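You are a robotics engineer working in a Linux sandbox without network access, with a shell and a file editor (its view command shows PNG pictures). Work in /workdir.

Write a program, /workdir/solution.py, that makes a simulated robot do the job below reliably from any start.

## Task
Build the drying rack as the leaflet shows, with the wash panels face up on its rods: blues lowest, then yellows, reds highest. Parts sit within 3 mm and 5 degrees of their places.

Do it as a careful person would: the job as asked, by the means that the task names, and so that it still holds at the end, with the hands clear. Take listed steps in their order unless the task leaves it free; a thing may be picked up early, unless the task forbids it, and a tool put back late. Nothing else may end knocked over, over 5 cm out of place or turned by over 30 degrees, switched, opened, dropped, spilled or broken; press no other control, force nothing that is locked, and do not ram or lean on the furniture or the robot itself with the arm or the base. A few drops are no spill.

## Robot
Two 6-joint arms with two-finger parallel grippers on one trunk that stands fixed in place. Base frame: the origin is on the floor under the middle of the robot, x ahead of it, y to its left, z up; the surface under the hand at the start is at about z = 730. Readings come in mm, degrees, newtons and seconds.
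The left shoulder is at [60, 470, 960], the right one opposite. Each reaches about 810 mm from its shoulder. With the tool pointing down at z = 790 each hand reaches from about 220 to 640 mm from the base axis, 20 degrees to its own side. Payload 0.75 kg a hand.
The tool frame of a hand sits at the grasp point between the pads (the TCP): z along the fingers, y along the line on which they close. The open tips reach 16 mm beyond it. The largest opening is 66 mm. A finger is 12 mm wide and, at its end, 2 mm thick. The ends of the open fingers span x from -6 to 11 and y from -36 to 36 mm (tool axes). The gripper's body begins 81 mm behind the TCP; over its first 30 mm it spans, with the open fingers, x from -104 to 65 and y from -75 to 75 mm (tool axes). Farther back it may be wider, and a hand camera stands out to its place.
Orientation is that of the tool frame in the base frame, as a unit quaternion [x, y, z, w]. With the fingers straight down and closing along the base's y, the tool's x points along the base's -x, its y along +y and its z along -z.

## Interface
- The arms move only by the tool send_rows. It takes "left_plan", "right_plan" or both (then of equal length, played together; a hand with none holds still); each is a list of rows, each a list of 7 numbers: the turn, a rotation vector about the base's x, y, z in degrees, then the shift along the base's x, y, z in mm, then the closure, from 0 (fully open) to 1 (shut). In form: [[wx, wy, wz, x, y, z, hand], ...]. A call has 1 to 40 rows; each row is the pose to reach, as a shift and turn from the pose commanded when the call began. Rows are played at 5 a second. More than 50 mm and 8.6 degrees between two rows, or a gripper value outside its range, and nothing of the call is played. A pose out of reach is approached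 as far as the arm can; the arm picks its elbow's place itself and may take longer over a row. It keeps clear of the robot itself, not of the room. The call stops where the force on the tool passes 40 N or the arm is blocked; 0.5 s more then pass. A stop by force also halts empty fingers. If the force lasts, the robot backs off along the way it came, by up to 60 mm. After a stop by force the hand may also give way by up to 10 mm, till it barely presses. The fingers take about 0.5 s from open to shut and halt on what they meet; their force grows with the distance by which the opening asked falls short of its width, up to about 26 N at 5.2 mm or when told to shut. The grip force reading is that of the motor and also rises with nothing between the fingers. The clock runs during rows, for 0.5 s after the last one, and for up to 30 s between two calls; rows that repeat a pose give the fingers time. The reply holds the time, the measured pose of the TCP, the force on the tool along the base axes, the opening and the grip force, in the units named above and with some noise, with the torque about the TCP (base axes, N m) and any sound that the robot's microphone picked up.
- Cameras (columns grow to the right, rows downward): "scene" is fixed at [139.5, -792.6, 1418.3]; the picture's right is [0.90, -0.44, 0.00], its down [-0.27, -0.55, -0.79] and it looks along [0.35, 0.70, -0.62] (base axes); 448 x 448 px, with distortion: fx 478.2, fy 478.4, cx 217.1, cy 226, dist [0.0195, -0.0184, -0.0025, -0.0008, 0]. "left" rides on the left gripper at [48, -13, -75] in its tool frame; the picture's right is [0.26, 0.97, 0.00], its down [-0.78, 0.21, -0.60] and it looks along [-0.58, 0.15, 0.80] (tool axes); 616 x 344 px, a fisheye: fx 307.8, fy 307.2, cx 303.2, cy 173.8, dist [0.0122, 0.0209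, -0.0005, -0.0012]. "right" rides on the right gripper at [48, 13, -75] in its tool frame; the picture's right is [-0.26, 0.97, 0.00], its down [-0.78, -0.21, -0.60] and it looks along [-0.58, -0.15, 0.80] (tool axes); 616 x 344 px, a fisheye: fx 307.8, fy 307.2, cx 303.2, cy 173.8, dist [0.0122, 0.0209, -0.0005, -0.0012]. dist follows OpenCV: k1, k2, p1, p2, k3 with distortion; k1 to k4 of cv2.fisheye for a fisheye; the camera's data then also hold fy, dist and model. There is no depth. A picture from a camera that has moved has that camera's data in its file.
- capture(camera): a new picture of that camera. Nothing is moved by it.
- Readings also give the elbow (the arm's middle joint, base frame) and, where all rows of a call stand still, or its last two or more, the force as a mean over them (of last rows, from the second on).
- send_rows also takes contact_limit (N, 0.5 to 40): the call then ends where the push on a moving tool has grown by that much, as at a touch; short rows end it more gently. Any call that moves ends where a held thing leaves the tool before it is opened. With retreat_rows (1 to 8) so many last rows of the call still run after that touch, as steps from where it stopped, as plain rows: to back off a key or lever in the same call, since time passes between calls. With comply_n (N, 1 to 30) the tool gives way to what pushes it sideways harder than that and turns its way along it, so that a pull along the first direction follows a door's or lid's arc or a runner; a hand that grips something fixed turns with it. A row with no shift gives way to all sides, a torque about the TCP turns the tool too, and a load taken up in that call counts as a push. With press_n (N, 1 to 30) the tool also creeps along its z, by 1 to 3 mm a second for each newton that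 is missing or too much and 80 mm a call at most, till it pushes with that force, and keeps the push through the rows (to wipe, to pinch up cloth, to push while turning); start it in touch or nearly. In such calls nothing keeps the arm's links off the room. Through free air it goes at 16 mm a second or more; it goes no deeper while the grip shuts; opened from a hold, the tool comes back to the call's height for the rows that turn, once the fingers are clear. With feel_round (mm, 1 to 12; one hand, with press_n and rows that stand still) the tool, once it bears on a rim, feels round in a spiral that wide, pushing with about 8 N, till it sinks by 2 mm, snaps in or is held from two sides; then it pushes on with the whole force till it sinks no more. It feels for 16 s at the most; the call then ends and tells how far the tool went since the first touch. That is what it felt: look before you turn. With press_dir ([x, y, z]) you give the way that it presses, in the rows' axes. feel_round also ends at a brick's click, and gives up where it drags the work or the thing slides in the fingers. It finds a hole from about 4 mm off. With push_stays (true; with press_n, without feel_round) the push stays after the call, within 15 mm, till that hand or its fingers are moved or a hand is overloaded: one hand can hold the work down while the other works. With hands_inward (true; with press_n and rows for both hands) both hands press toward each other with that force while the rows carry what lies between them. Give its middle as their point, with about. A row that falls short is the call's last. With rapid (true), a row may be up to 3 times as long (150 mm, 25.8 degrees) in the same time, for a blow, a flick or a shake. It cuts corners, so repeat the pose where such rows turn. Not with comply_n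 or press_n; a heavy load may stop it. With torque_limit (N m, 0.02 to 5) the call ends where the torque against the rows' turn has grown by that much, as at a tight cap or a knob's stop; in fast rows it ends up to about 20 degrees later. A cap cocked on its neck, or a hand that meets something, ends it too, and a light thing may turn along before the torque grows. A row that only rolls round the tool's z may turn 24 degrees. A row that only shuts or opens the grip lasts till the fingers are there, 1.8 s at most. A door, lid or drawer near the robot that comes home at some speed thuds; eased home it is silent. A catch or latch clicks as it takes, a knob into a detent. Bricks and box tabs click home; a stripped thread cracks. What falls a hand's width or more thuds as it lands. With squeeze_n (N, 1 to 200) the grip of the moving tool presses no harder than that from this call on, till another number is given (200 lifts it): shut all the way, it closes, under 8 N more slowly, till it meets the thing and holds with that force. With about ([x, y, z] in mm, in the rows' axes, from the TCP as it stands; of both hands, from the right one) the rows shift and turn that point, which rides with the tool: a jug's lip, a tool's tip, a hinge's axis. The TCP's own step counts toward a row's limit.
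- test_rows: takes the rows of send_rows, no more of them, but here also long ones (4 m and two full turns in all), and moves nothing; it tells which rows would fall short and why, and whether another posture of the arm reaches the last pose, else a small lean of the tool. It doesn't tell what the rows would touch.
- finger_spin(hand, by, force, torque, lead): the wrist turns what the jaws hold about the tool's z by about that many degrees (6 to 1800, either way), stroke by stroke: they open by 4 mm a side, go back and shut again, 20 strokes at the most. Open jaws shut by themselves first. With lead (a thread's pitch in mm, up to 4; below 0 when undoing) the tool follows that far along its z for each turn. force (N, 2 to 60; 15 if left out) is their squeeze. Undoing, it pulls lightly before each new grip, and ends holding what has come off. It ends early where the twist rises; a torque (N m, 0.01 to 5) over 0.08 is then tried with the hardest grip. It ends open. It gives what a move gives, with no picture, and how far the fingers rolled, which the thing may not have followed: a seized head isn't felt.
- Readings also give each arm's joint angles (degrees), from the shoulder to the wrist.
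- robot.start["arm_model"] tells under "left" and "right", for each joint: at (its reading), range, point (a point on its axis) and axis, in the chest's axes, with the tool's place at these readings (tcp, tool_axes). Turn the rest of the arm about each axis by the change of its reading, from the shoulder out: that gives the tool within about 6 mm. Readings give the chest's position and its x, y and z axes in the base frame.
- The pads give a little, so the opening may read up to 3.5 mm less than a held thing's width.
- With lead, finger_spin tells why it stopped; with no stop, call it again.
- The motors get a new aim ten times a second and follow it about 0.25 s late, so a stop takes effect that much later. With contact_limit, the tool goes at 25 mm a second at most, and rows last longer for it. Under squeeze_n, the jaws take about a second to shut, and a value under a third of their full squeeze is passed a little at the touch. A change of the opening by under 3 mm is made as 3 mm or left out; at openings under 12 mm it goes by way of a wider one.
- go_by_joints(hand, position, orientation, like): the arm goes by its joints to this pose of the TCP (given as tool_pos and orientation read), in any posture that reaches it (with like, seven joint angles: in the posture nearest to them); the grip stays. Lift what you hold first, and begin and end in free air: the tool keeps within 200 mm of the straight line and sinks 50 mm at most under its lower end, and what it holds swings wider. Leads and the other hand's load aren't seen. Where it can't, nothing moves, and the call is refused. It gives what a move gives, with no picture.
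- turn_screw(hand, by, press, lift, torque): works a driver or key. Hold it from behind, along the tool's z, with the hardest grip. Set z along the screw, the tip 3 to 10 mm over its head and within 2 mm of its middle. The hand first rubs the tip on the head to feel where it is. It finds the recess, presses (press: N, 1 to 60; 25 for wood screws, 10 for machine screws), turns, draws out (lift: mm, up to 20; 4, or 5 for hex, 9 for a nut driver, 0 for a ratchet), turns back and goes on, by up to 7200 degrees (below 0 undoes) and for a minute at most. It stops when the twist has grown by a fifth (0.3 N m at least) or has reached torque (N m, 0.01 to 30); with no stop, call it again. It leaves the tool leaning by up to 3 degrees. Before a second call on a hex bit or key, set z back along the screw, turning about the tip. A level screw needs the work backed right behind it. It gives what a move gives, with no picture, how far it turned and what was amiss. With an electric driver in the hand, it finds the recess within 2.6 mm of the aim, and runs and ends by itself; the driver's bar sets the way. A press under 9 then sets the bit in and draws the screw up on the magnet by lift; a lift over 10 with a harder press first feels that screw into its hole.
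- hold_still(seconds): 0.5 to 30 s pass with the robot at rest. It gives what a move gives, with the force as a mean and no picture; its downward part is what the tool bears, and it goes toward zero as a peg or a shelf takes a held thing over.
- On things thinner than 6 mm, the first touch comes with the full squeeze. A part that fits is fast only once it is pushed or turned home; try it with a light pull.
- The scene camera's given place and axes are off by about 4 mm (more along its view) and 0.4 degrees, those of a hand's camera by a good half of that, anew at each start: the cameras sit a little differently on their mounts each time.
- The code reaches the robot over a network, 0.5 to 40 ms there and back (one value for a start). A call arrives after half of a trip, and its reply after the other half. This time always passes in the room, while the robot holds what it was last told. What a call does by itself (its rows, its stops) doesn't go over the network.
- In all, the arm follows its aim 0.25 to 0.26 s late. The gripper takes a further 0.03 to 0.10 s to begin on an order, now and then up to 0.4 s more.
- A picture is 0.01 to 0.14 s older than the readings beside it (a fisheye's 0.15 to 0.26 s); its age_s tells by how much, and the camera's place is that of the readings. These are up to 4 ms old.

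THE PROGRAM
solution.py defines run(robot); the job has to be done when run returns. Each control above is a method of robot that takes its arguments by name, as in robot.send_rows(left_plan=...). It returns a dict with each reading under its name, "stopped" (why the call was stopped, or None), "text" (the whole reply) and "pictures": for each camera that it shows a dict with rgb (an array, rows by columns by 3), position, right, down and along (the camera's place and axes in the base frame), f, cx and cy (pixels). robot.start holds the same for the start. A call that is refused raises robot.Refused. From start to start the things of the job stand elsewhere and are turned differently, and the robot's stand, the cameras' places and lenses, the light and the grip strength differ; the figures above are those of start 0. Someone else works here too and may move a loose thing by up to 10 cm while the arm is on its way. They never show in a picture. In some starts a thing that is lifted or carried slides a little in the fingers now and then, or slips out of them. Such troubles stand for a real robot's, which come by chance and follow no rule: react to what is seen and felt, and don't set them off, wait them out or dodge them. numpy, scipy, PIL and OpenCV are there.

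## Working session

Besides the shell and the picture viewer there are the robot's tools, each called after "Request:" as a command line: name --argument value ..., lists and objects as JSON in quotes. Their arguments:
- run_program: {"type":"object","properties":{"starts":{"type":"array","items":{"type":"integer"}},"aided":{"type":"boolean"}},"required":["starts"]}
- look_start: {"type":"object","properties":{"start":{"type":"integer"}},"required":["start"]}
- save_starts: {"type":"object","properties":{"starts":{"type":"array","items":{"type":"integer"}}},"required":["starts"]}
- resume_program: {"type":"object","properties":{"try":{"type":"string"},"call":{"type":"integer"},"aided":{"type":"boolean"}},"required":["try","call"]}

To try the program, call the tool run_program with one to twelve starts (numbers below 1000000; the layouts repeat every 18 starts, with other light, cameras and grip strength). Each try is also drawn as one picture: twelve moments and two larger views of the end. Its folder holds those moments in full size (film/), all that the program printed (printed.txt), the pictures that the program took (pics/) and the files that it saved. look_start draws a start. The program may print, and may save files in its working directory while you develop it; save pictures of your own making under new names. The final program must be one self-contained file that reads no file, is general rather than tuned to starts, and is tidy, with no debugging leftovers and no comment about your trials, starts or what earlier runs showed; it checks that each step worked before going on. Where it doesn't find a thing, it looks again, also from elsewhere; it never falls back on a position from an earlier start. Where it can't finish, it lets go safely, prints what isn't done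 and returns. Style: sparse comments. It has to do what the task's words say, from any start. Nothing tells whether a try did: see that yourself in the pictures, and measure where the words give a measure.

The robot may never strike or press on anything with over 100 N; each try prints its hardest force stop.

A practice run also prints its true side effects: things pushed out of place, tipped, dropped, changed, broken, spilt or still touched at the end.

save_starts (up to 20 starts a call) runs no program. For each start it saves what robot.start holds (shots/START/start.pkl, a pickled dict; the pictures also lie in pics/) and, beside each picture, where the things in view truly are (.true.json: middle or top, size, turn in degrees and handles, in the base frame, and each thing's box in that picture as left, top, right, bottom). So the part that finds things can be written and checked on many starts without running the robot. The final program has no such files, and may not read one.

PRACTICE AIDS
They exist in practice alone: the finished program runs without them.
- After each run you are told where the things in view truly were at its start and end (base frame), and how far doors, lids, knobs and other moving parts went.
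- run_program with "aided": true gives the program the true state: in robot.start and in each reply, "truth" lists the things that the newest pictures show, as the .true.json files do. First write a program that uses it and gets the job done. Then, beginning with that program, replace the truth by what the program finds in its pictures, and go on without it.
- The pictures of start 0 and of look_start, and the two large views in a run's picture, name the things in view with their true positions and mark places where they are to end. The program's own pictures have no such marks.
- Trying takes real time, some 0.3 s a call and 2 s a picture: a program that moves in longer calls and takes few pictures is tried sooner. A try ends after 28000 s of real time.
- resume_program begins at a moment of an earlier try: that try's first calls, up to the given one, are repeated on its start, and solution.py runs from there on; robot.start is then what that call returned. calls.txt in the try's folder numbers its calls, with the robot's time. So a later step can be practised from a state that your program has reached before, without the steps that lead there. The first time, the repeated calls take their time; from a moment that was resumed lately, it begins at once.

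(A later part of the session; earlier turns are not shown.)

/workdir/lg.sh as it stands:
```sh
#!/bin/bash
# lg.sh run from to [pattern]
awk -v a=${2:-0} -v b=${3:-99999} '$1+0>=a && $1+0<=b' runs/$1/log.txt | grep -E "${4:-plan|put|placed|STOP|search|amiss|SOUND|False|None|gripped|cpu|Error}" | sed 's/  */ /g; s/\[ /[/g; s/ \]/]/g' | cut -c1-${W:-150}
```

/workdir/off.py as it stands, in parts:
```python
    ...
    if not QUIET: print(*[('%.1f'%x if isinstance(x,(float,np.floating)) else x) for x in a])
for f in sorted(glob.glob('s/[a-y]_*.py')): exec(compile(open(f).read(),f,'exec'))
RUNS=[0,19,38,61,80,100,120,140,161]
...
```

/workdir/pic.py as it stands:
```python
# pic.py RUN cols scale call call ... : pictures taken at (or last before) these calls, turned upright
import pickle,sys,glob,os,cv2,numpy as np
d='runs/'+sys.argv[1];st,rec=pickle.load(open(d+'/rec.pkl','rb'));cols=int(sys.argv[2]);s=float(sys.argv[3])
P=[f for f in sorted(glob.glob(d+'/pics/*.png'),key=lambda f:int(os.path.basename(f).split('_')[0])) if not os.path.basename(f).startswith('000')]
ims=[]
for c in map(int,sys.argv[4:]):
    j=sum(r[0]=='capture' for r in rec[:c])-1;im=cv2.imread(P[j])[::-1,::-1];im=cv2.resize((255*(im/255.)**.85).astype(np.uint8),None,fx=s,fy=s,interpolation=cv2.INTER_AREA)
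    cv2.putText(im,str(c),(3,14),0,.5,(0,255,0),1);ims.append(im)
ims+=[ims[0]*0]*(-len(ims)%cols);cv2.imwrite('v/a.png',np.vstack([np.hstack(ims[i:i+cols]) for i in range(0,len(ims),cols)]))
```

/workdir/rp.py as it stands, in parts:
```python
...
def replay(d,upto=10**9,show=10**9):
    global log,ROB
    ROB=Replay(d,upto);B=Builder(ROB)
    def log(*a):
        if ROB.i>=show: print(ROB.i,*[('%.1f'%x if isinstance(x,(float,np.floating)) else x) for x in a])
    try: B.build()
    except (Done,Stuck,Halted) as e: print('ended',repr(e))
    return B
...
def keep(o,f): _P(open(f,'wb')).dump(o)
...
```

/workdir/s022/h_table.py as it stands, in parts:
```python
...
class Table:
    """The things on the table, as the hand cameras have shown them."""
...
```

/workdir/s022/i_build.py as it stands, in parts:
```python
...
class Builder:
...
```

```bash
cd /workdir && sed -i "s#glob.glob('s/\[a-y\]_\*.py')#glob.glob(os.environ.get('SRC','s')+'/[a-y]_*.py')#" off.py && cat > t48.py <<'E'
# t48.py RUN_startK call : state and the views of the search that began at this call (first 3 or 6 pictures)
exec(open('rp.py').read())
d,c=sys.argv[1],int(sys.argv[2])
_s=Builder.search
def search(self,shape,point):
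    if ROB.i>=c:
        _f=Table.find;got=[]
        def find(tb,shape,views,area,rests,leaning):
            got.append(1)
            if len(got)==2: keep((self,shape,point,list(views)),'st/s%s_%d.pkl'%(d,c));raise Done
            n=len(tb.things);r=_f(tb,shape,views,area,rests,leaning)
            if len(tb.things)>n: del tb.things[n:];keep((self,shape,point,list(views)),'st/s%s_%d.pkl'%(d,c));raise Done
            return r
        Table.find=find
    return _s(self,shape,point)
Builder.search=search
replay(d)
E
export OMP_NUM_THREADS=1
(SRC=s020 python t48.py 020_start45 627; SRC=s020 python t48.py 020_start44 265; SRC=s020 python t48.py 020_start37 919 ) > o1.txt 2>&1 &
(SRC=s022 python t48.py 022_start51 583; SRC=s022 python t48.py 022_start45 64;  SRC=s020 python t48.py 020_start50 375) > o2.txt 2>&1 &
W=140 ./lg.sh 022_start51 544 600 'plan|put|placed|gripped| to |STOP|seen|search|SOUND'; python pic.py 022_start51 3 0.8 546 566 574 578 585 589; wait; cat o1.txt o2.txt; ls st
```

```text
544 seen panel True [96.4 75.8] [137. 64.] [-0.3 1.7 0.1 0. 0. -0.3]
544 placed [552.7 99.4 796.8]
544 plan None 32.9 False left from [552.7 99.4 796.8] grasp [-46. 0. 17. 0. 0. 0.] 66.0
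546 seen panel True [84.5 95.4] [108. 63.] [0. 0.1 0.1 0. 0.1 -0.]
551 gripped 51.1 [1.5 -2.1 1.1 -0.5 -0.4 0.1]
553 to False inf [584.2 211.6 742.]
555 to False inf [584.2 211.6 742.]
565 seen panel True [96.4 78.8] [137. 64.] [1.2 1.4 0.1 0. -0. -1.6]
565 placed [553.9 100.9 797.]
565 plan None 34.9 False left from [553.9 100.9 797.] grasp [-46. 0. 17. 0. 0. 0.] 60
567 seen panel True [87.3 95.4] [108. 63.] [0.4 0.1 -0. 0. 0.1 -0.1]
572 gripped 0.0 [1.8 -0.9 1.9 -0.3 -0.4 0.1]
575 plan None 39.0 False left from [554.3 101. 797.] grasp [-46. 0. 17. 0. 0. 0.] 66.0
577 seen panel False [7.3 7.7] [108. 63.] [1. 0.1 0. -0. 0. -1.3]
579 seen panel False [12.2 24.2] [137. 64.] [-0.2 0.4 0.1 0.1 0. -0.5]
581 seen panel False [11.6 10.] [274. 128.] [-0.3 0.4 0.1 -0. 0.1 -0.1]
583 seen panel False [9.4 10.1] [382. 176.] [0.3 0.3 0.1 0.1 0.2 0.]
583 search panel [554.3 101. 797.]
ended Done()
ended Done()
ended Done()
ended Done()
ended Done()
ended Done()
b42.pkl
ba020_start42.pkl
ba020_start49.pkl
s020_start37_919.pkl
s020_start44_265.pkl
s020_start45_627.pkl
s020_start50_375.pkl
s022_start45_64.pkl
s022_start51_583.pkl
v45.pkl
```

View /workdir/v/a.png

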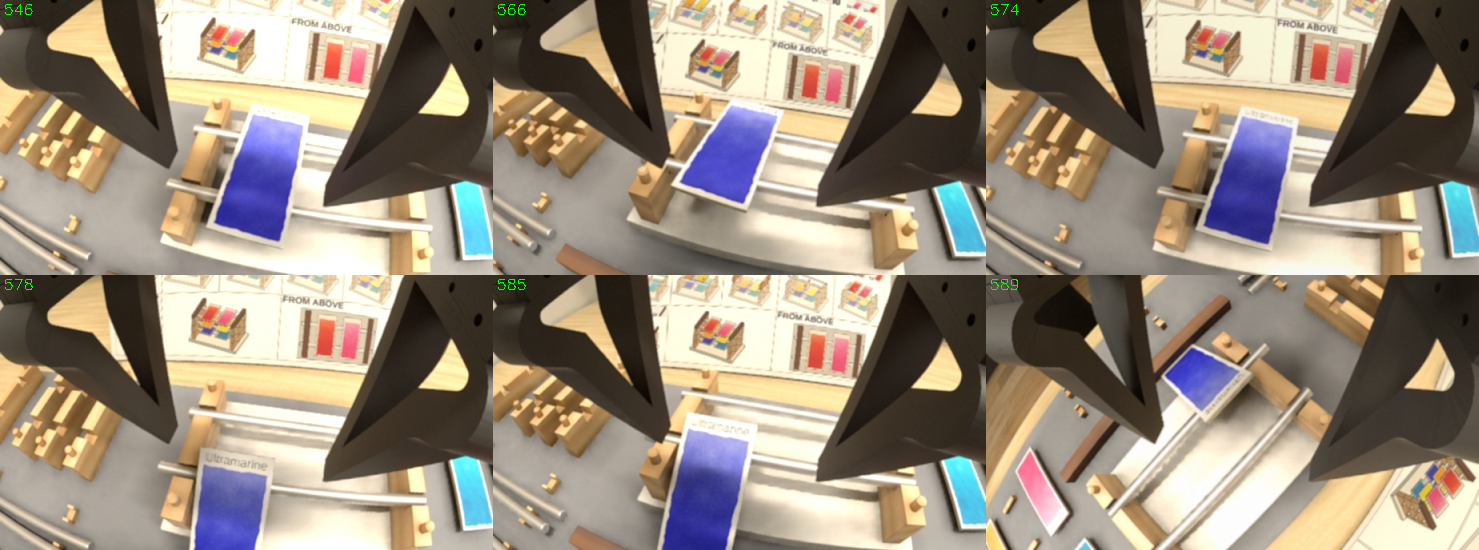

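```bash
cd /workdir && wc -l s/*.py && cat s/i_build.py
```

```text
   85 s/a_geo.py
   48 s/b_kin.py
  141 s/c_shapes.py
  231 s/d_view.py
  106 s/e_find.py
  137 s/f_arm.py
  141 s/g_plan.py
  224 s/h_table.py
  528 s/i_build.py
 1641 total
# ---------------------------------------------------------------- the job

# Tool poses of the left hand for the first look: x, y, z, yaw, tilt, lean. The right hand mirrors them.
SURVEY = np.array([(340, 140, 970, 0, 0, 0), (420, 120, 930, 0, -18, 0), (430, 150, 930, -60, -5, 0),
                   (400, 70, 910, -10, 20, 15), (330, 170, 920, -90, -15, 0), (300, 60, 920, 20, -20, -15),
                   (320, 280, 920, 0, -22, 0), (480, 260, 920, -10, -20, 0), (400, 280, 920, 65, -5, 0),
                   (460, 440, 920, 0, -18, 0), (310, 460, 930, 10, -10, 10), (480, 430, 920, -75, 10, 0)])
PARK = np.array([300, 330, 970, 0, 0, 0])
# Parts are let go this high above their places: the soft arm would shake the rack if it touched it.
FALL = {SIDE: PEG_HEIGHT + 5, CAP: PEG_HEIGHT + 5, ROD: NOTCH_DEPTH + 2, PANEL: 7}
# The axes along which nothing guides a part, and where to aim next if it misses the pegs.
LOOSE = {SIDE: np.zeros(3), CAP: np.zeros(3), ROD: Y, PANEL: X + Y}
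DITHER = np.array([0 * X, 0 * X, 1.5 * X, -1.5 * X, 3 * X, -3 * X])


def mirrored(arm, row):
    x, y, z, *turn = row * [1, arm.side, 1, arm.side, 1, arm.side]
    return hand_pose((x, y, z), *turn)


class Slot:
    """A place on the rack, in the base's frame."""

    def __init__(self, shape, x, y, z, yaw=0, colour=None, below=None):
        self.shape, self.local, self.colour, self.below = shape, pose((x, y, z), rot(Z * yaw)), colour, below

    def __str__(self):
        x, y, z = self.local[:3, 3]
        where = ('far' if x > 0 else 'near') if self.shape is ROD else 'left' if y > 0 else 'right'
        return f'the {where} {self.colour + " " if self.colour else ""}{self.shape.name}, {z:.0f} mm up'

    def takes(self, part):
        return part.shape is self.shape and part.colour == self.colour

    def miss(self, local):
        """How far a pose in the base's frame is from this place."""
        if self.shape is ROD:
            axis = local[:3, 0] * np.sign(local[1, 0])
            return np.r_[local[:3, 3] - self.local[:3, 3], angle(Y, axis) * unit(np.cross(Y, axis))]
        return min((gap(T, self.local) for T in local @ symmetries(self.shape)), key=lambda d: norm(d[3:]))

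    def fits(self, local, leeway):
        miss = self.miss(local)
        return (norm(miss[:3] * LOOSE[self.shape]) < leeway and norm(miss[:2]) < 4 and abs(miss[2]) < 2.2
                and norm(miss[3:5]) < 2 and abs(miss[5]) < leeway + 1)


def leaflet_steps():
    steps, stacks = [], [None, None]
    for level, colours in enumerate((('ultramarine', 'phthalo'), ('gamboge', 'lemon'), ('scarlet', 'rose'), None)):
        floor = BASE_HEIGHT + level * SIDE_HEIGHT
        stacks = [Slot(SIDE if colours else CAP, 0, y, floor, below=below) for y, below in zip((STACK_Y, -STACK_Y), stacks)]
        steps.append(stacks)
        if colours:
            axis = floor + SIDE_HEIGHT - NOTCH_DEPTH + ROD_RADIUS
            steps.append([Slot(ROD, x, 0, axis, 90) for x in (NOTCH_X, -NOTCH_X)])
            steps.append([Slot(PANEL, 0, y, axis + ROD_RADIUS, colour=c) for y, c in zip((PANEL_Y, -PANEL_Y), colours)])
    return steps


class Stuck(Exception):
    """The job can't go on."""


class Builder:
    def __init__(self, robot):
        self.arms = [Arm(robot, 'left', 1), Arm(robot, 'right', -1)]
        self.table, self.steps = Table(self.arms), leaflet_steps()
        self.slots = [slot for step in self.steps for slot in step]
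        self.move, self.lost = None, []

    # ------------------------------------------------------------ moving

    def outline(self, arm):
        hand = hand_points(round(arm.opening))
        return np.vstack([hand, apply(arm.load.local, arm.load.shape.skin)]) if arm.load else hand

    def above(self, arm, T, margin, points=None):
        """The lowest pose from T upward that keeps this margin."""
        room = self.table.terrain().room(T[None], self.outline(arm) if points is None else points)[0, margin]
        return arm.within_reach(raised(T, max(0, -room)))

    def travel(self, arm, T):
        """Up, across as low as is safe, and down; the other arm makes way first."""
        for other in self.arms:
            if other is not arm and norm(gap(other.meant, mirrored(other, PARK))) > 20:
                self.cross(other, mirrored(other, PARK))
        self.cross(arm, T)

    def cross(self, arm, T):
        start, terrain, points = arm.meant, self.table.terrain(), self.outline(arm)
        for extra in range(0, 200, 10):
            height = max(start[2, 3], T[2, 3]) + extra
            a, b = (arm.within_reach(raised(P, height - P[2, 3])) for P in (start, T))
            path = arm.arc(arm.joints(a), arm.joints(b), 10)
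            if terrain.room(np.array([arm.pose_at(q) for q in path]), points)[:, -1].min() >= 0 or height > 990:
                break
        up = arm.line(start, a, 25) + [arm.joints(a)] if height > start[2, 3] + 3 else []
        down = [path[-1]] + arm.line(b, T, 22) if height > T[2, 3] + 3 else []
        arm.play(up + arm.arc(arm.joints(a), path[-1], 30) + down + [arm.joints(T)] * 2)
        arm.learn()

    # ------------------------------------------------------------ looking

    def survey(self, rows):
        views = []
        for arm in self.arms:
            for row in rows:
                self.travel(arm, self.above(arm, mirrored(arm, row), -1))
                views.append(self.table.picture(arm))
        return views

    def look_at(self, point, earlier):
        """A picture of this point, from another direction than the earlier views."""
        terrain, found = self.table.terrain(), []
        seen_from = np.array([view.camera()[:3, 3] - point for view in earlier] or [-Z])
        for arm in [arm for arm in self.arms if arm.load] or self.arms:
            lens = LENS * [1, arm.side, 1]
            poses = np.array([hand_pose(point, yaw, tilt) @ pose(unit(lens) * far - lens)
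                              for yaw, tilt, far in grid(range(-120, 121, 30), (-28, -14, 0, 14), (190, 240, 290))])
            cost = arm.strain(poses) + np.where(terrain.room(poses, self.outline(arm))[:, -1] < 0, np.inf, 0)
            eyes = apply(poses, lens)[:, 0] - point
            cost += norm(eyes, axis=1) / 25 + angle(eyes, Z) / 15 + np.maximum(0, 40 - angle(eyes[:, None], seen_from).min(1)) / 3
            cost += norm(poses[:, :3, 3] - arm.T[:3, 3], axis=1) / 200
            found.append((cost.min(), arm, poses[cost.argmin()]))
        cost, arm, T = min(found, key=lambda entry: entry[0])
        if not np.isfinite(cost):
            return []
        self.travel(arm, T)
        return [self.look(arm)]

    def look(self, arm):
        view = self.table.picture(arm)
        self.table.align(view)
        log('  look', view.number, arm.name, view.slack, self.table.base.offset[[0, 1, 5]], *['%s%d/%d' % (t.shape.name[0], 100 * s @ c / c.sum(), c.sum()) for t in self.table.things for s, c in [support(t, [view], self.table.things)] if c.sum() > 20])  # dev
        VIEWS.append((view, [(t, t.local, t.holder) for t in self.table.things]))  # dev
        return view

    def take_stock(self):
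        table = self.table
        for attempt in range(3):
            views = self.survey(SURVEY + np.array([12, -12, 8, 8, 0, 0]) * attempt)
            if table.calibrate(views):
                break
        else:
            raise Stuck('the base was not found')
        doubtful = table.find_all(views, table.area())
        table.refine(views)
        table.find_leaflet(views)
        for arm in self.arms:
            arm.blur = 1.2
        for _ in range(2):
            for point in doubtful:
                views += self.look_at(point, views[-2:])
            doubtful = table.find_all(views, table.area())
        table.name_panels(views)
        table.note_stands()

    def search(self, shape, point):
        """Looks for a missing part at this point, then around it, then everywhere; says whether it turned up."""
        table, views, places = self.table, [], [point, point, point]
        log('search', shape.name, point)  # dev
        for turn, radius in enumerate((150, 230, 230, 1000)):
            area = np.clip(point[:2] + [[-radius], [radius]], *table.area())
            for place in places if turn < 3 else []:
                views += self.look_at(place, views)
            views += self.survey(SURVEY) if turn == 3 else []
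            if turn == 1:
                for part in self.near(point, loose_only=True):
                    if self.seen(part, views) is False:
                        self.lose(part)
            count = len(table.things)
            places = table.find(shape, views, area, table.rests(shape, area), True)[:2] if views else []
            SEARCHES.append((len(REC), shape, area, list(views), [(t.shape, t.T) for t in table.things[:count]]))  # dev
            for part in table.things[count:]:
                table.name_panels(views)
                self.inspect(part, [other for other in {*self.near(point), *self.near(part.middle)} if other is not part])
            if len(table.things) > count:
                return True
            places += [point * [1, 1, 0] + Z * MAT_Z + rot(Z * (a + 45 * turn)) @ X * 90 for a in (0, 120, 240)]
        return False

    def near(self, point, loose_only=False):
        """The parts around a point that a falling thing may have hit."""
        exposed = [] if loose_only else self.exposed()
        return [part for part in self.table.things[2:] if (part in exposed or not self.slot_of(part))
                and norm((apply(part.T, part.shape.skin) - point)[:, :2], axis=1).min() < 80]

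    def lose(self, part):
        self.table.things.remove(part)
        self.lost.append((part.shape, part.middle))

    def seen(self, part, views):
        """Refits a part if the views bear it out; None if they show too little of it."""
        start, things = part.local, self.table.things
        doubt = IN_NOTCH if part.shape is ROD and part.holder else RESTING
        if fit(part, [start], doubt, views, things).min() < 0.65:
            shifts = grid([0], (0, -2, 2, -4, 4), [0]) if doubt is IN_NOTCH else grid((0, -2, 2), (0, -2, 2), [0])
            fit(part, [shifted(start, d * doubt[:3]) for d in shifts], doubt, views, things)
        verdict = borne_out([part], views, things)
        if verdict and doubt is IN_NOTCH and support(part, views, things)[1][1] < 12:
            verdict = None
        log('  seen', part.shape.name, verdict, 100 * support(part, views, things)[0], support(part, views, things)[1], gap(part.local, start))  # dev
        if not verdict:
            part.local = start
        elif not part.holder:
            self.table.lift_out(part)
        return verdict

    def check_base(self, views):
        """Finds the base again if it has been moved; says whether it was in its place."""
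        table, fresh = self.table, []
        if borne_out(table.rack(), views, table.things) is not False:
            return True
        log('base amiss')  # dev
        for turn in range(6):
            fresh += self.look_at(table.base.middle + rot(Z * 72 * turn) @ X * 70 * (turn > 0), fresh)
            if turn and table.find_base(fresh):
                return False
        raise Stuck('the base was lost')

    def inspect(self, part, neighbours=()):
        """Checks where a part is and that its neighbours have stayed, from more sides while there is doubt."""
        table, views, doubtful = self.table, [], [part, *neighbours]
        for turn in range(3):
            first, earlier = doubtful[0], list(views)
            for point in apply(first.T, [-100 * X, 100 * X]) if first.shape is ROD else [first.middle]:
                views += self.look_at(point, earlier)
            if not self.check_base(views):
                views = self.look_at(first.middle, [])
            if part.holder:
                table.align_to_rack(views, first)
            verdicts = {other: self.seen(other, views) for other in doubtful}
            doubtful = [other for other, verdict in verdicts.items() if verdict is False or other.holder and not self.slot_of(other)
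                        or verdict is None and (other is part or other.shape is ROD and part.shape is PANEL)]
            if not doubtful:
                return
        for other in doubtful:
            if verdicts[other] is False:
                self.lose(other)

    def measure_load(self, move, view):
        """Refits the held part, which may have slid down or swung between the pads."""
        part, things = move.part, self.table.things
        if part.shape is ROD:
            return
        start, down, lever = part.local, unit(-move.arm.T[2, :3] * [1, 0, 1]), part.local[:3, 3] - PADS
        doubt = np.array([np.r_[shift, 0, 0, 0] for shift in (3 * down, 0.4 * np.cross(Y, down), 0.3 * Y)]
                         + [np.r_[np.radians(np.cross(turn, lever)), turn] for turn in (3 * Y, 0.6 * X, 0.6 * Z)])
        shares = fit(part, [move.held], doubt, [view], things, (4, 3, 2))
        if shares[support(part, [view], things)[1] > 12].min(initial=1) < 0.72:
            starts = [pose(PADS + down * drop, rot(Y * pitch)) @ pose(-PADS) @ move.held
                      for drop, pitch in grid((0, 3, 6, 9), (0, -5, 5, -11, 11))]
            shares = fit(part, [part.local, start] + starts, doubt, [view], things, (7, 5, 4, 3, 2))
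            if borne_out([part], [view], things) is not True:
                part.local = start
        log('  in hand', 100 * shares, support(part, [view], self.table.things)[1], gap(move.arm.T @ part.local, move.arm.T @ move.held))  # dev

    # ------------------------------------------------------------ handling

    def pick(self, move):
        arm, part, grasp = move.arm, move.part, move.grasp
        part.local = part.local @ move.symmetry
        self.travel(arm, self.above(arm, raised(part.T @ grasp.pose @ pose(Z * -25), 40), -1))
        before, view = part.T, self.look(arm)
        if not self.seen(part, [view]):
            self.inspect(part)
            if part not in self.table.things or norm(gap(part.T, before)) > 6:
                return False
        T = part.T @ grasp.pose
        arm.asked = grasp.opening
        top = apply(part.T, part.shape.body.reshape(-1, 3))[:, 2].max()
        hover = raised(T, max(self.above(arm, T, 3, hand_points(grasp.opening))[2, 3] - T[2, 3], top + 3 - apply(T, TIP)[0, 2]))
        self.travel(arm, raised(hover, 15))
        if self.reach_down(arm, hover, T, grasp.leeway):
            move.origin = arm.T, part.T
            if self.lift(move):
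                return True
        self.release(arm, grasp.opening)
        return False

    def lift(self, move):
        """Shuts the fingers and lifts the part, if it is between them."""
        arm, part, grasp = move.arm, move.part, move.grasp
        arm.grip(0, 5)
        log('  gripped', arm.opening, gap(part.T @ grasp.pose, arm.T))  # dev
        if not -4.5 < arm.opening - grasp.width < 2:
            return False
        # The pads centre the part and square it to the hand.
        contact = pose(apply(grasp.pose, TIP)[0])
        nominal = inv(grasp.pose) @ contact
        shift = gap(inv(arm.T) @ part.T @ contact, nominal) * [1, 0, 1, 0, 1, 0]
        move.held = nudged(nominal, shift) @ inv(contact)
        part.holder, part.local, arm.load = arm, move.held, part
        arm.slide(arm.within_reach(raised(arm.T, 30)), 8)
        return True

    def reach_down(self, arm, hover, T, tolerance):
        """Lowers the open fingers to T; says whether they got there."""
        lead = np.zeros(3)
        for attempt in range(4):
            arm.settle(shifted(hover, lead * [1, 1, 0]), 1.3 * tolerance)
            arm.slide(shifted(T, lead), 6)
            miss = gap(T, arm.T)[:3]
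            log('  down', gap(T, arm.T))  # dev
            if norm(miss) < tolerance * (2.7 + 0.3 * attempt):
                return True
            lead = np.clip(lead + 0.7 * miss, -4, 4)
            arm.slide(hover, 8)
        return False

    def release(self, arm, opening):
        part, arm.load = arm.load, None
        if part:
            part.set(part.T)
            part.since = self.table.pictures + 1
        arm.grip(opening, 4)
        arm.slide(arm.within_reach(raised(arm.meant, 28)), 8)
        self.cross(arm, self.above(arm, arm.meant, -1, hand_points(WIDE)))
        arm.asked = WIDE

    def destination(self, move):
        """The poses of the tool and of the held part at its next place, and whether that is its slot."""
        for berths in (False, True) if move.slot else (True,):
            cost, T, final = self.plan([move.part], move.slot, berths).put(move)
            if cost < (25 if move.direct else 9):
                break
        log('  to', final, cost, T[:3, 3])  # dev
        return (T @ inv(move.part.local), T, final) if np.isfinite(cost) else (*move.origin, False)

    def hover(self, arm, tool, tolerance):
        self.travel(arm, raised(tool, 15))
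        arm.settle(tool, tolerance)

    def set_down(self, arm, tool):
        self.hover(arm, raised(tool, 6), 1.5)
        arm.slide(tool, 3)

    def drop_onto_pegs(self, move, T):
        """Lets the part fall between barely opened fingers; takes it up again if it has stayed on the pegs."""
        arm, part = move.arm, move.part
        aloft = raised(part.T, T[2, 3] + PEG_HEIGHT - part.T[2, 3])
        arm.grip(move.grasp.width + 4.5, 4)
        view, before = self.look(arm), part.T
        starts = [T, aloft] + [raised(aloft, -4) @ pose(R=rot(Y * pitch)) for pitch in (-4.5, 4.5)]
        fit(part, [inv(arm.T) @ start for start in starts], (1.5, 1, 1, 1, 1, 1), [view], self.table.things, (7, 5, 4, 3, 2))
        log('  caged', gap(part.T, T), 100 * support(part, [view], self.table.things)[0], support(part, [view], self.table.things)[1])  # dev
        if gap(part.T, T)[2] < 3:
            return True
        stands = part.T
        arm.slide(raised(arm.meant, gap(stands, before)[2]), 3)
        part.local = inv(arm.T) @ stands
        return not self.lift(move)

    def put(self, move):
        """Brings the held part to its slot, or to a berth: on the way, or if it won't go in."""
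        arm, part, shape = move.arm, move.part, move.part.shape
        self.measure_load(move, self.look(arm))
        for attempt in range(len(DITHER) + 1):
            move.slot = move.slot if attempt < len(DITHER) else None
            self.travel(arm, self.above(arm, self.destination(move)[0] @ pose(SIGHT * -100), -1))
            view = self.look(arm)
            self.measure_load(move, view)
            self.check_base([view])
            tool, T, final = self.destination(move)
            if not final:
                self.set_down(arm, raised(tool, 6 * (T[2, 3] > MAT_Z + SIDE_HEIGHT)))
                break
            self.hover(arm, shifted(tool, DITHER[attempt] + Z * FALL[shape]), 0.65)
            log('  put', gap(part.T, T))  # dev
            if LOOSE[shape].any() or self.drop_onto_pegs(move, T):
                T = shifted(T, gap(part.T, T)[:3] * LOOSE[shape])
                break
        self.release(arm, move.grasp.opening)
        neighbours = self.exposed() if final else []
        part.set(T, self.table.base if final else None)
        part.leeway, part.tries = min(1.5 + 0.2 * part.tries, LEEWAY), part.tries + final
        self.inspect(part, [other for other in neighbours if other is not part])
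        log('  placed', move.slot.miss(inv(self.table.base.T) @ part.T) if final else part.middle)  # dev

    def recover(self, arm, move):
        """After a stop: puts down what is still held, or finds what has fallen and checks what it may have hit."""
        part, table = arm.load, self.table
        if part and arm.opening > move.grasp.width - 5:
            arm.slide(arm.within_reach(raised(arm.T, 30)), 8)
        else:
            self.release(arm, max(arm.opening, 30))
        if move and move.arm.load:
            self.put(move)
        elif part:
            floor = np.median(table.terrain(part).under(apply(part.T, part.shape.skin))[:, 0])
            part.set(raised(part.T, floor + 10 - part.middle[2]))
            self.lose(part)

    # ------------------------------------------------------------ deciding

    def slot_of(self, part):
        local = inv(self.table.base.T) @ part.T
        return next((slot for slot in self.slots if slot.takes(part) and slot.fits(local, part.leeway)), None)

    def filled(self):
        """The parts that sit in their slots, by slot."""
        slots = {self.slot_of(part): part for part in self.table.things[2:] if part.holder not in self.arms}
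        return {slot: slots[slot] for slot in self.slots if slot in slots}

    def exposed(self):
        return list(self.filled().values())[-4:]

    def goal(self, slot):
        below = self.filled().get(slot.below)
        return below.T @ pose(Z * SIDE_HEIGHT) if below else self.table.base.T @ slot.local

    def plan(self, parts, slot, with_berths):
        table, shape, berths = self.table, parts[0].shape, []
        terrain = table.terrain(parts[0] if slot and len(parts) == 1 else None)
        if with_berths:
            for R in (UPRIGHT, LYING) if shape is SIDE else (UPRIGHT,):
                berths += table.berths(shape, terrain, bool(slot), R)[::1 if R is UPRIGHT else 2]
            if slot and shape is PANEL:
                berths += table.perches(slot.local[2, 3], terrain)
            berths += [(self.goal(other), 0) for step in self.steps if slot in step and shape is ROD
                       for other in step if other is not slot and other not in self.filled()]
        if not berths and not slot:
            raise Stuck('no free place on the mat')
        return Plan(self.arms, shape, self.goal(slot) if slot else None, berths, terrain)

    def next_move(self, step):
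        """The slot to work on and the parts that may go there; a stray part on the rack goes first."""
        table, filled = self.table, self.filled()
        for slot, part in filled.items():
            part.set(table.base.T @ nudged(slot.local, slot.miss(inv(table.base.T) @ part.T) * [1, 1, 0, 0, 0, 1]), table.base)
            part.leeway = LEEWAY
        due = self.slots[:self.slots.index(step[-1]) + 1]
        strays = [part for part in table.things[2:] if table.on_rack(part) and self.slot_of(part) not in due]
        waiting = [slot for slot in step if slot not in filled]
        if strays:
            part = max(strays, key=lambda part: part.middle[2])
            free = [slot for slot in waiting if slot.takes(part) and not any(
                inside(apply(inv(self.goal(slot)) @ other.T, other.shape.skin), slot.shape.body, 2).any()
                for other in strays if other is not part)]
            return min(free, key=lambda slot: norm(self.goal(slot)[:3, 3] - part.middle), default=None), [part]
        slot = waiting[0]
        taken = [filled.get(other) for other in self.slots[:self.slots.index(slot)]]
        return slot, [part for part in table.things[2:] if slot.takes(part) and part not in taken]

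    def choose(self, slot, parts, avoid):
        """The easiest move, if any, that brings one of these parts toward the slot, or with no slot out of the way."""
        parts = [part for part in parts if not self.table.pinned(part)]
        if not parts:
            return None
        for berths in (False, True) if slot else (True,):
            plan = self.plan(parts, slot, berths)
            cost, move = min((plan.pick(part, self.table.terrain(part), avoid) for part in parts), key=lambda entry: entry[0])
            if cost < 16:
                break
        move.slot = slot
        log('plan', str(slot), cost, move.direct, move.arm.name, 'from', move.part.middle, 'grasp', gap(move.grasp.pose, pose(R=DOWN)), move.grasp.opening)  # dev
        return move if np.isfinite(cost) else None

    def make_room(self, parts, avoid):
        """A move that clears away something that hems these parts in."""
        movable = [other for other in self.table.things[2:] if not self.slot_of(other)] + self.exposed()[-1:]
        points = np.vstack([apply(part.T, part.shape.skin) for part in parts])
        distances = {other: norm(apply(other.T, other.shape.skin)[:, None] - points, axis=2).min()
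                     for other in movable if other not in parts}
        for other in sorted(distances, key=distances.get)[:3]:
            if distances[other] < 60 and (move := self.choose(None, [other], avoid)):
                return move
        raise Stuck(f'a {parts[0].shape.name} is out of reach')

    def advance(self, step, avoid):
        """Finds what is missing, or else makes one move."""
        if self.lost:
            shape, point = self.lost.pop(0)
            if len(self.table.parts(shape)) < PARTS[shape]:
                self.search(shape, point)
            return
        slot, parts = self.next_move(step)
        if not parts:
            if not self.search(slot.shape, self.table.base.middle):
                raise Stuck(f'a {slot.shape.name} was not found')
            return
        move = self.move = self.choose(slot, parts, avoid) or self.make_room(parts, avoid)
        avoid.append((move.arm, move.grasp))
        if self.pick(move):
            self.put(move)
            if norm(move.part.T[:3, 3] - move.origin[1][:3, 3]) > 8:
                avoid.clear()

    def build(self):
        self.take_stock()
        rounds, avoid, stopped = {}, [], None
        while step := next((step for step in self.steps if any(slot not in self.filled() for slot in step)), None):
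            rounds[step[0]] = rounds.get(step[0], 0) + 1
            if rounds[step[0]] > 30:
                raise Stuck('the parts would not sit')
            try:
                if stopped:
                    self.recover(stopped, self.move)
                    stopped = None
                else:
                    self.advance(step, avoid)
            except Halted as halt:
                stopped = halt.arm

    def finish(self):
        """Puts back what is still held, and takes the hands away."""
        for arm in self.arms:
            for attempt in range(3):
                try:
                    if arm.load and arm.opening > 3:
                        self.set_down(arm, self.move.origin[0])
                    if arm.load:
                        self.release(arm, self.move.grasp.opening)
                    self.cross(arm, mirrored(arm, PARK))
                    break
                except Halted:
                    continue


def run(robot):
    builder = Builder(robot)
    try:
        builder.build()
    except (Stuck, Halted, robot.Refused) as reason:
        filled = builder.filled() if builder.table.base else {}
        print(f'Stopped: {reason}. Not in place:', '; '.join(str(slot) for slot in builder.slots if slot not in filled))
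    builder.finish()
```

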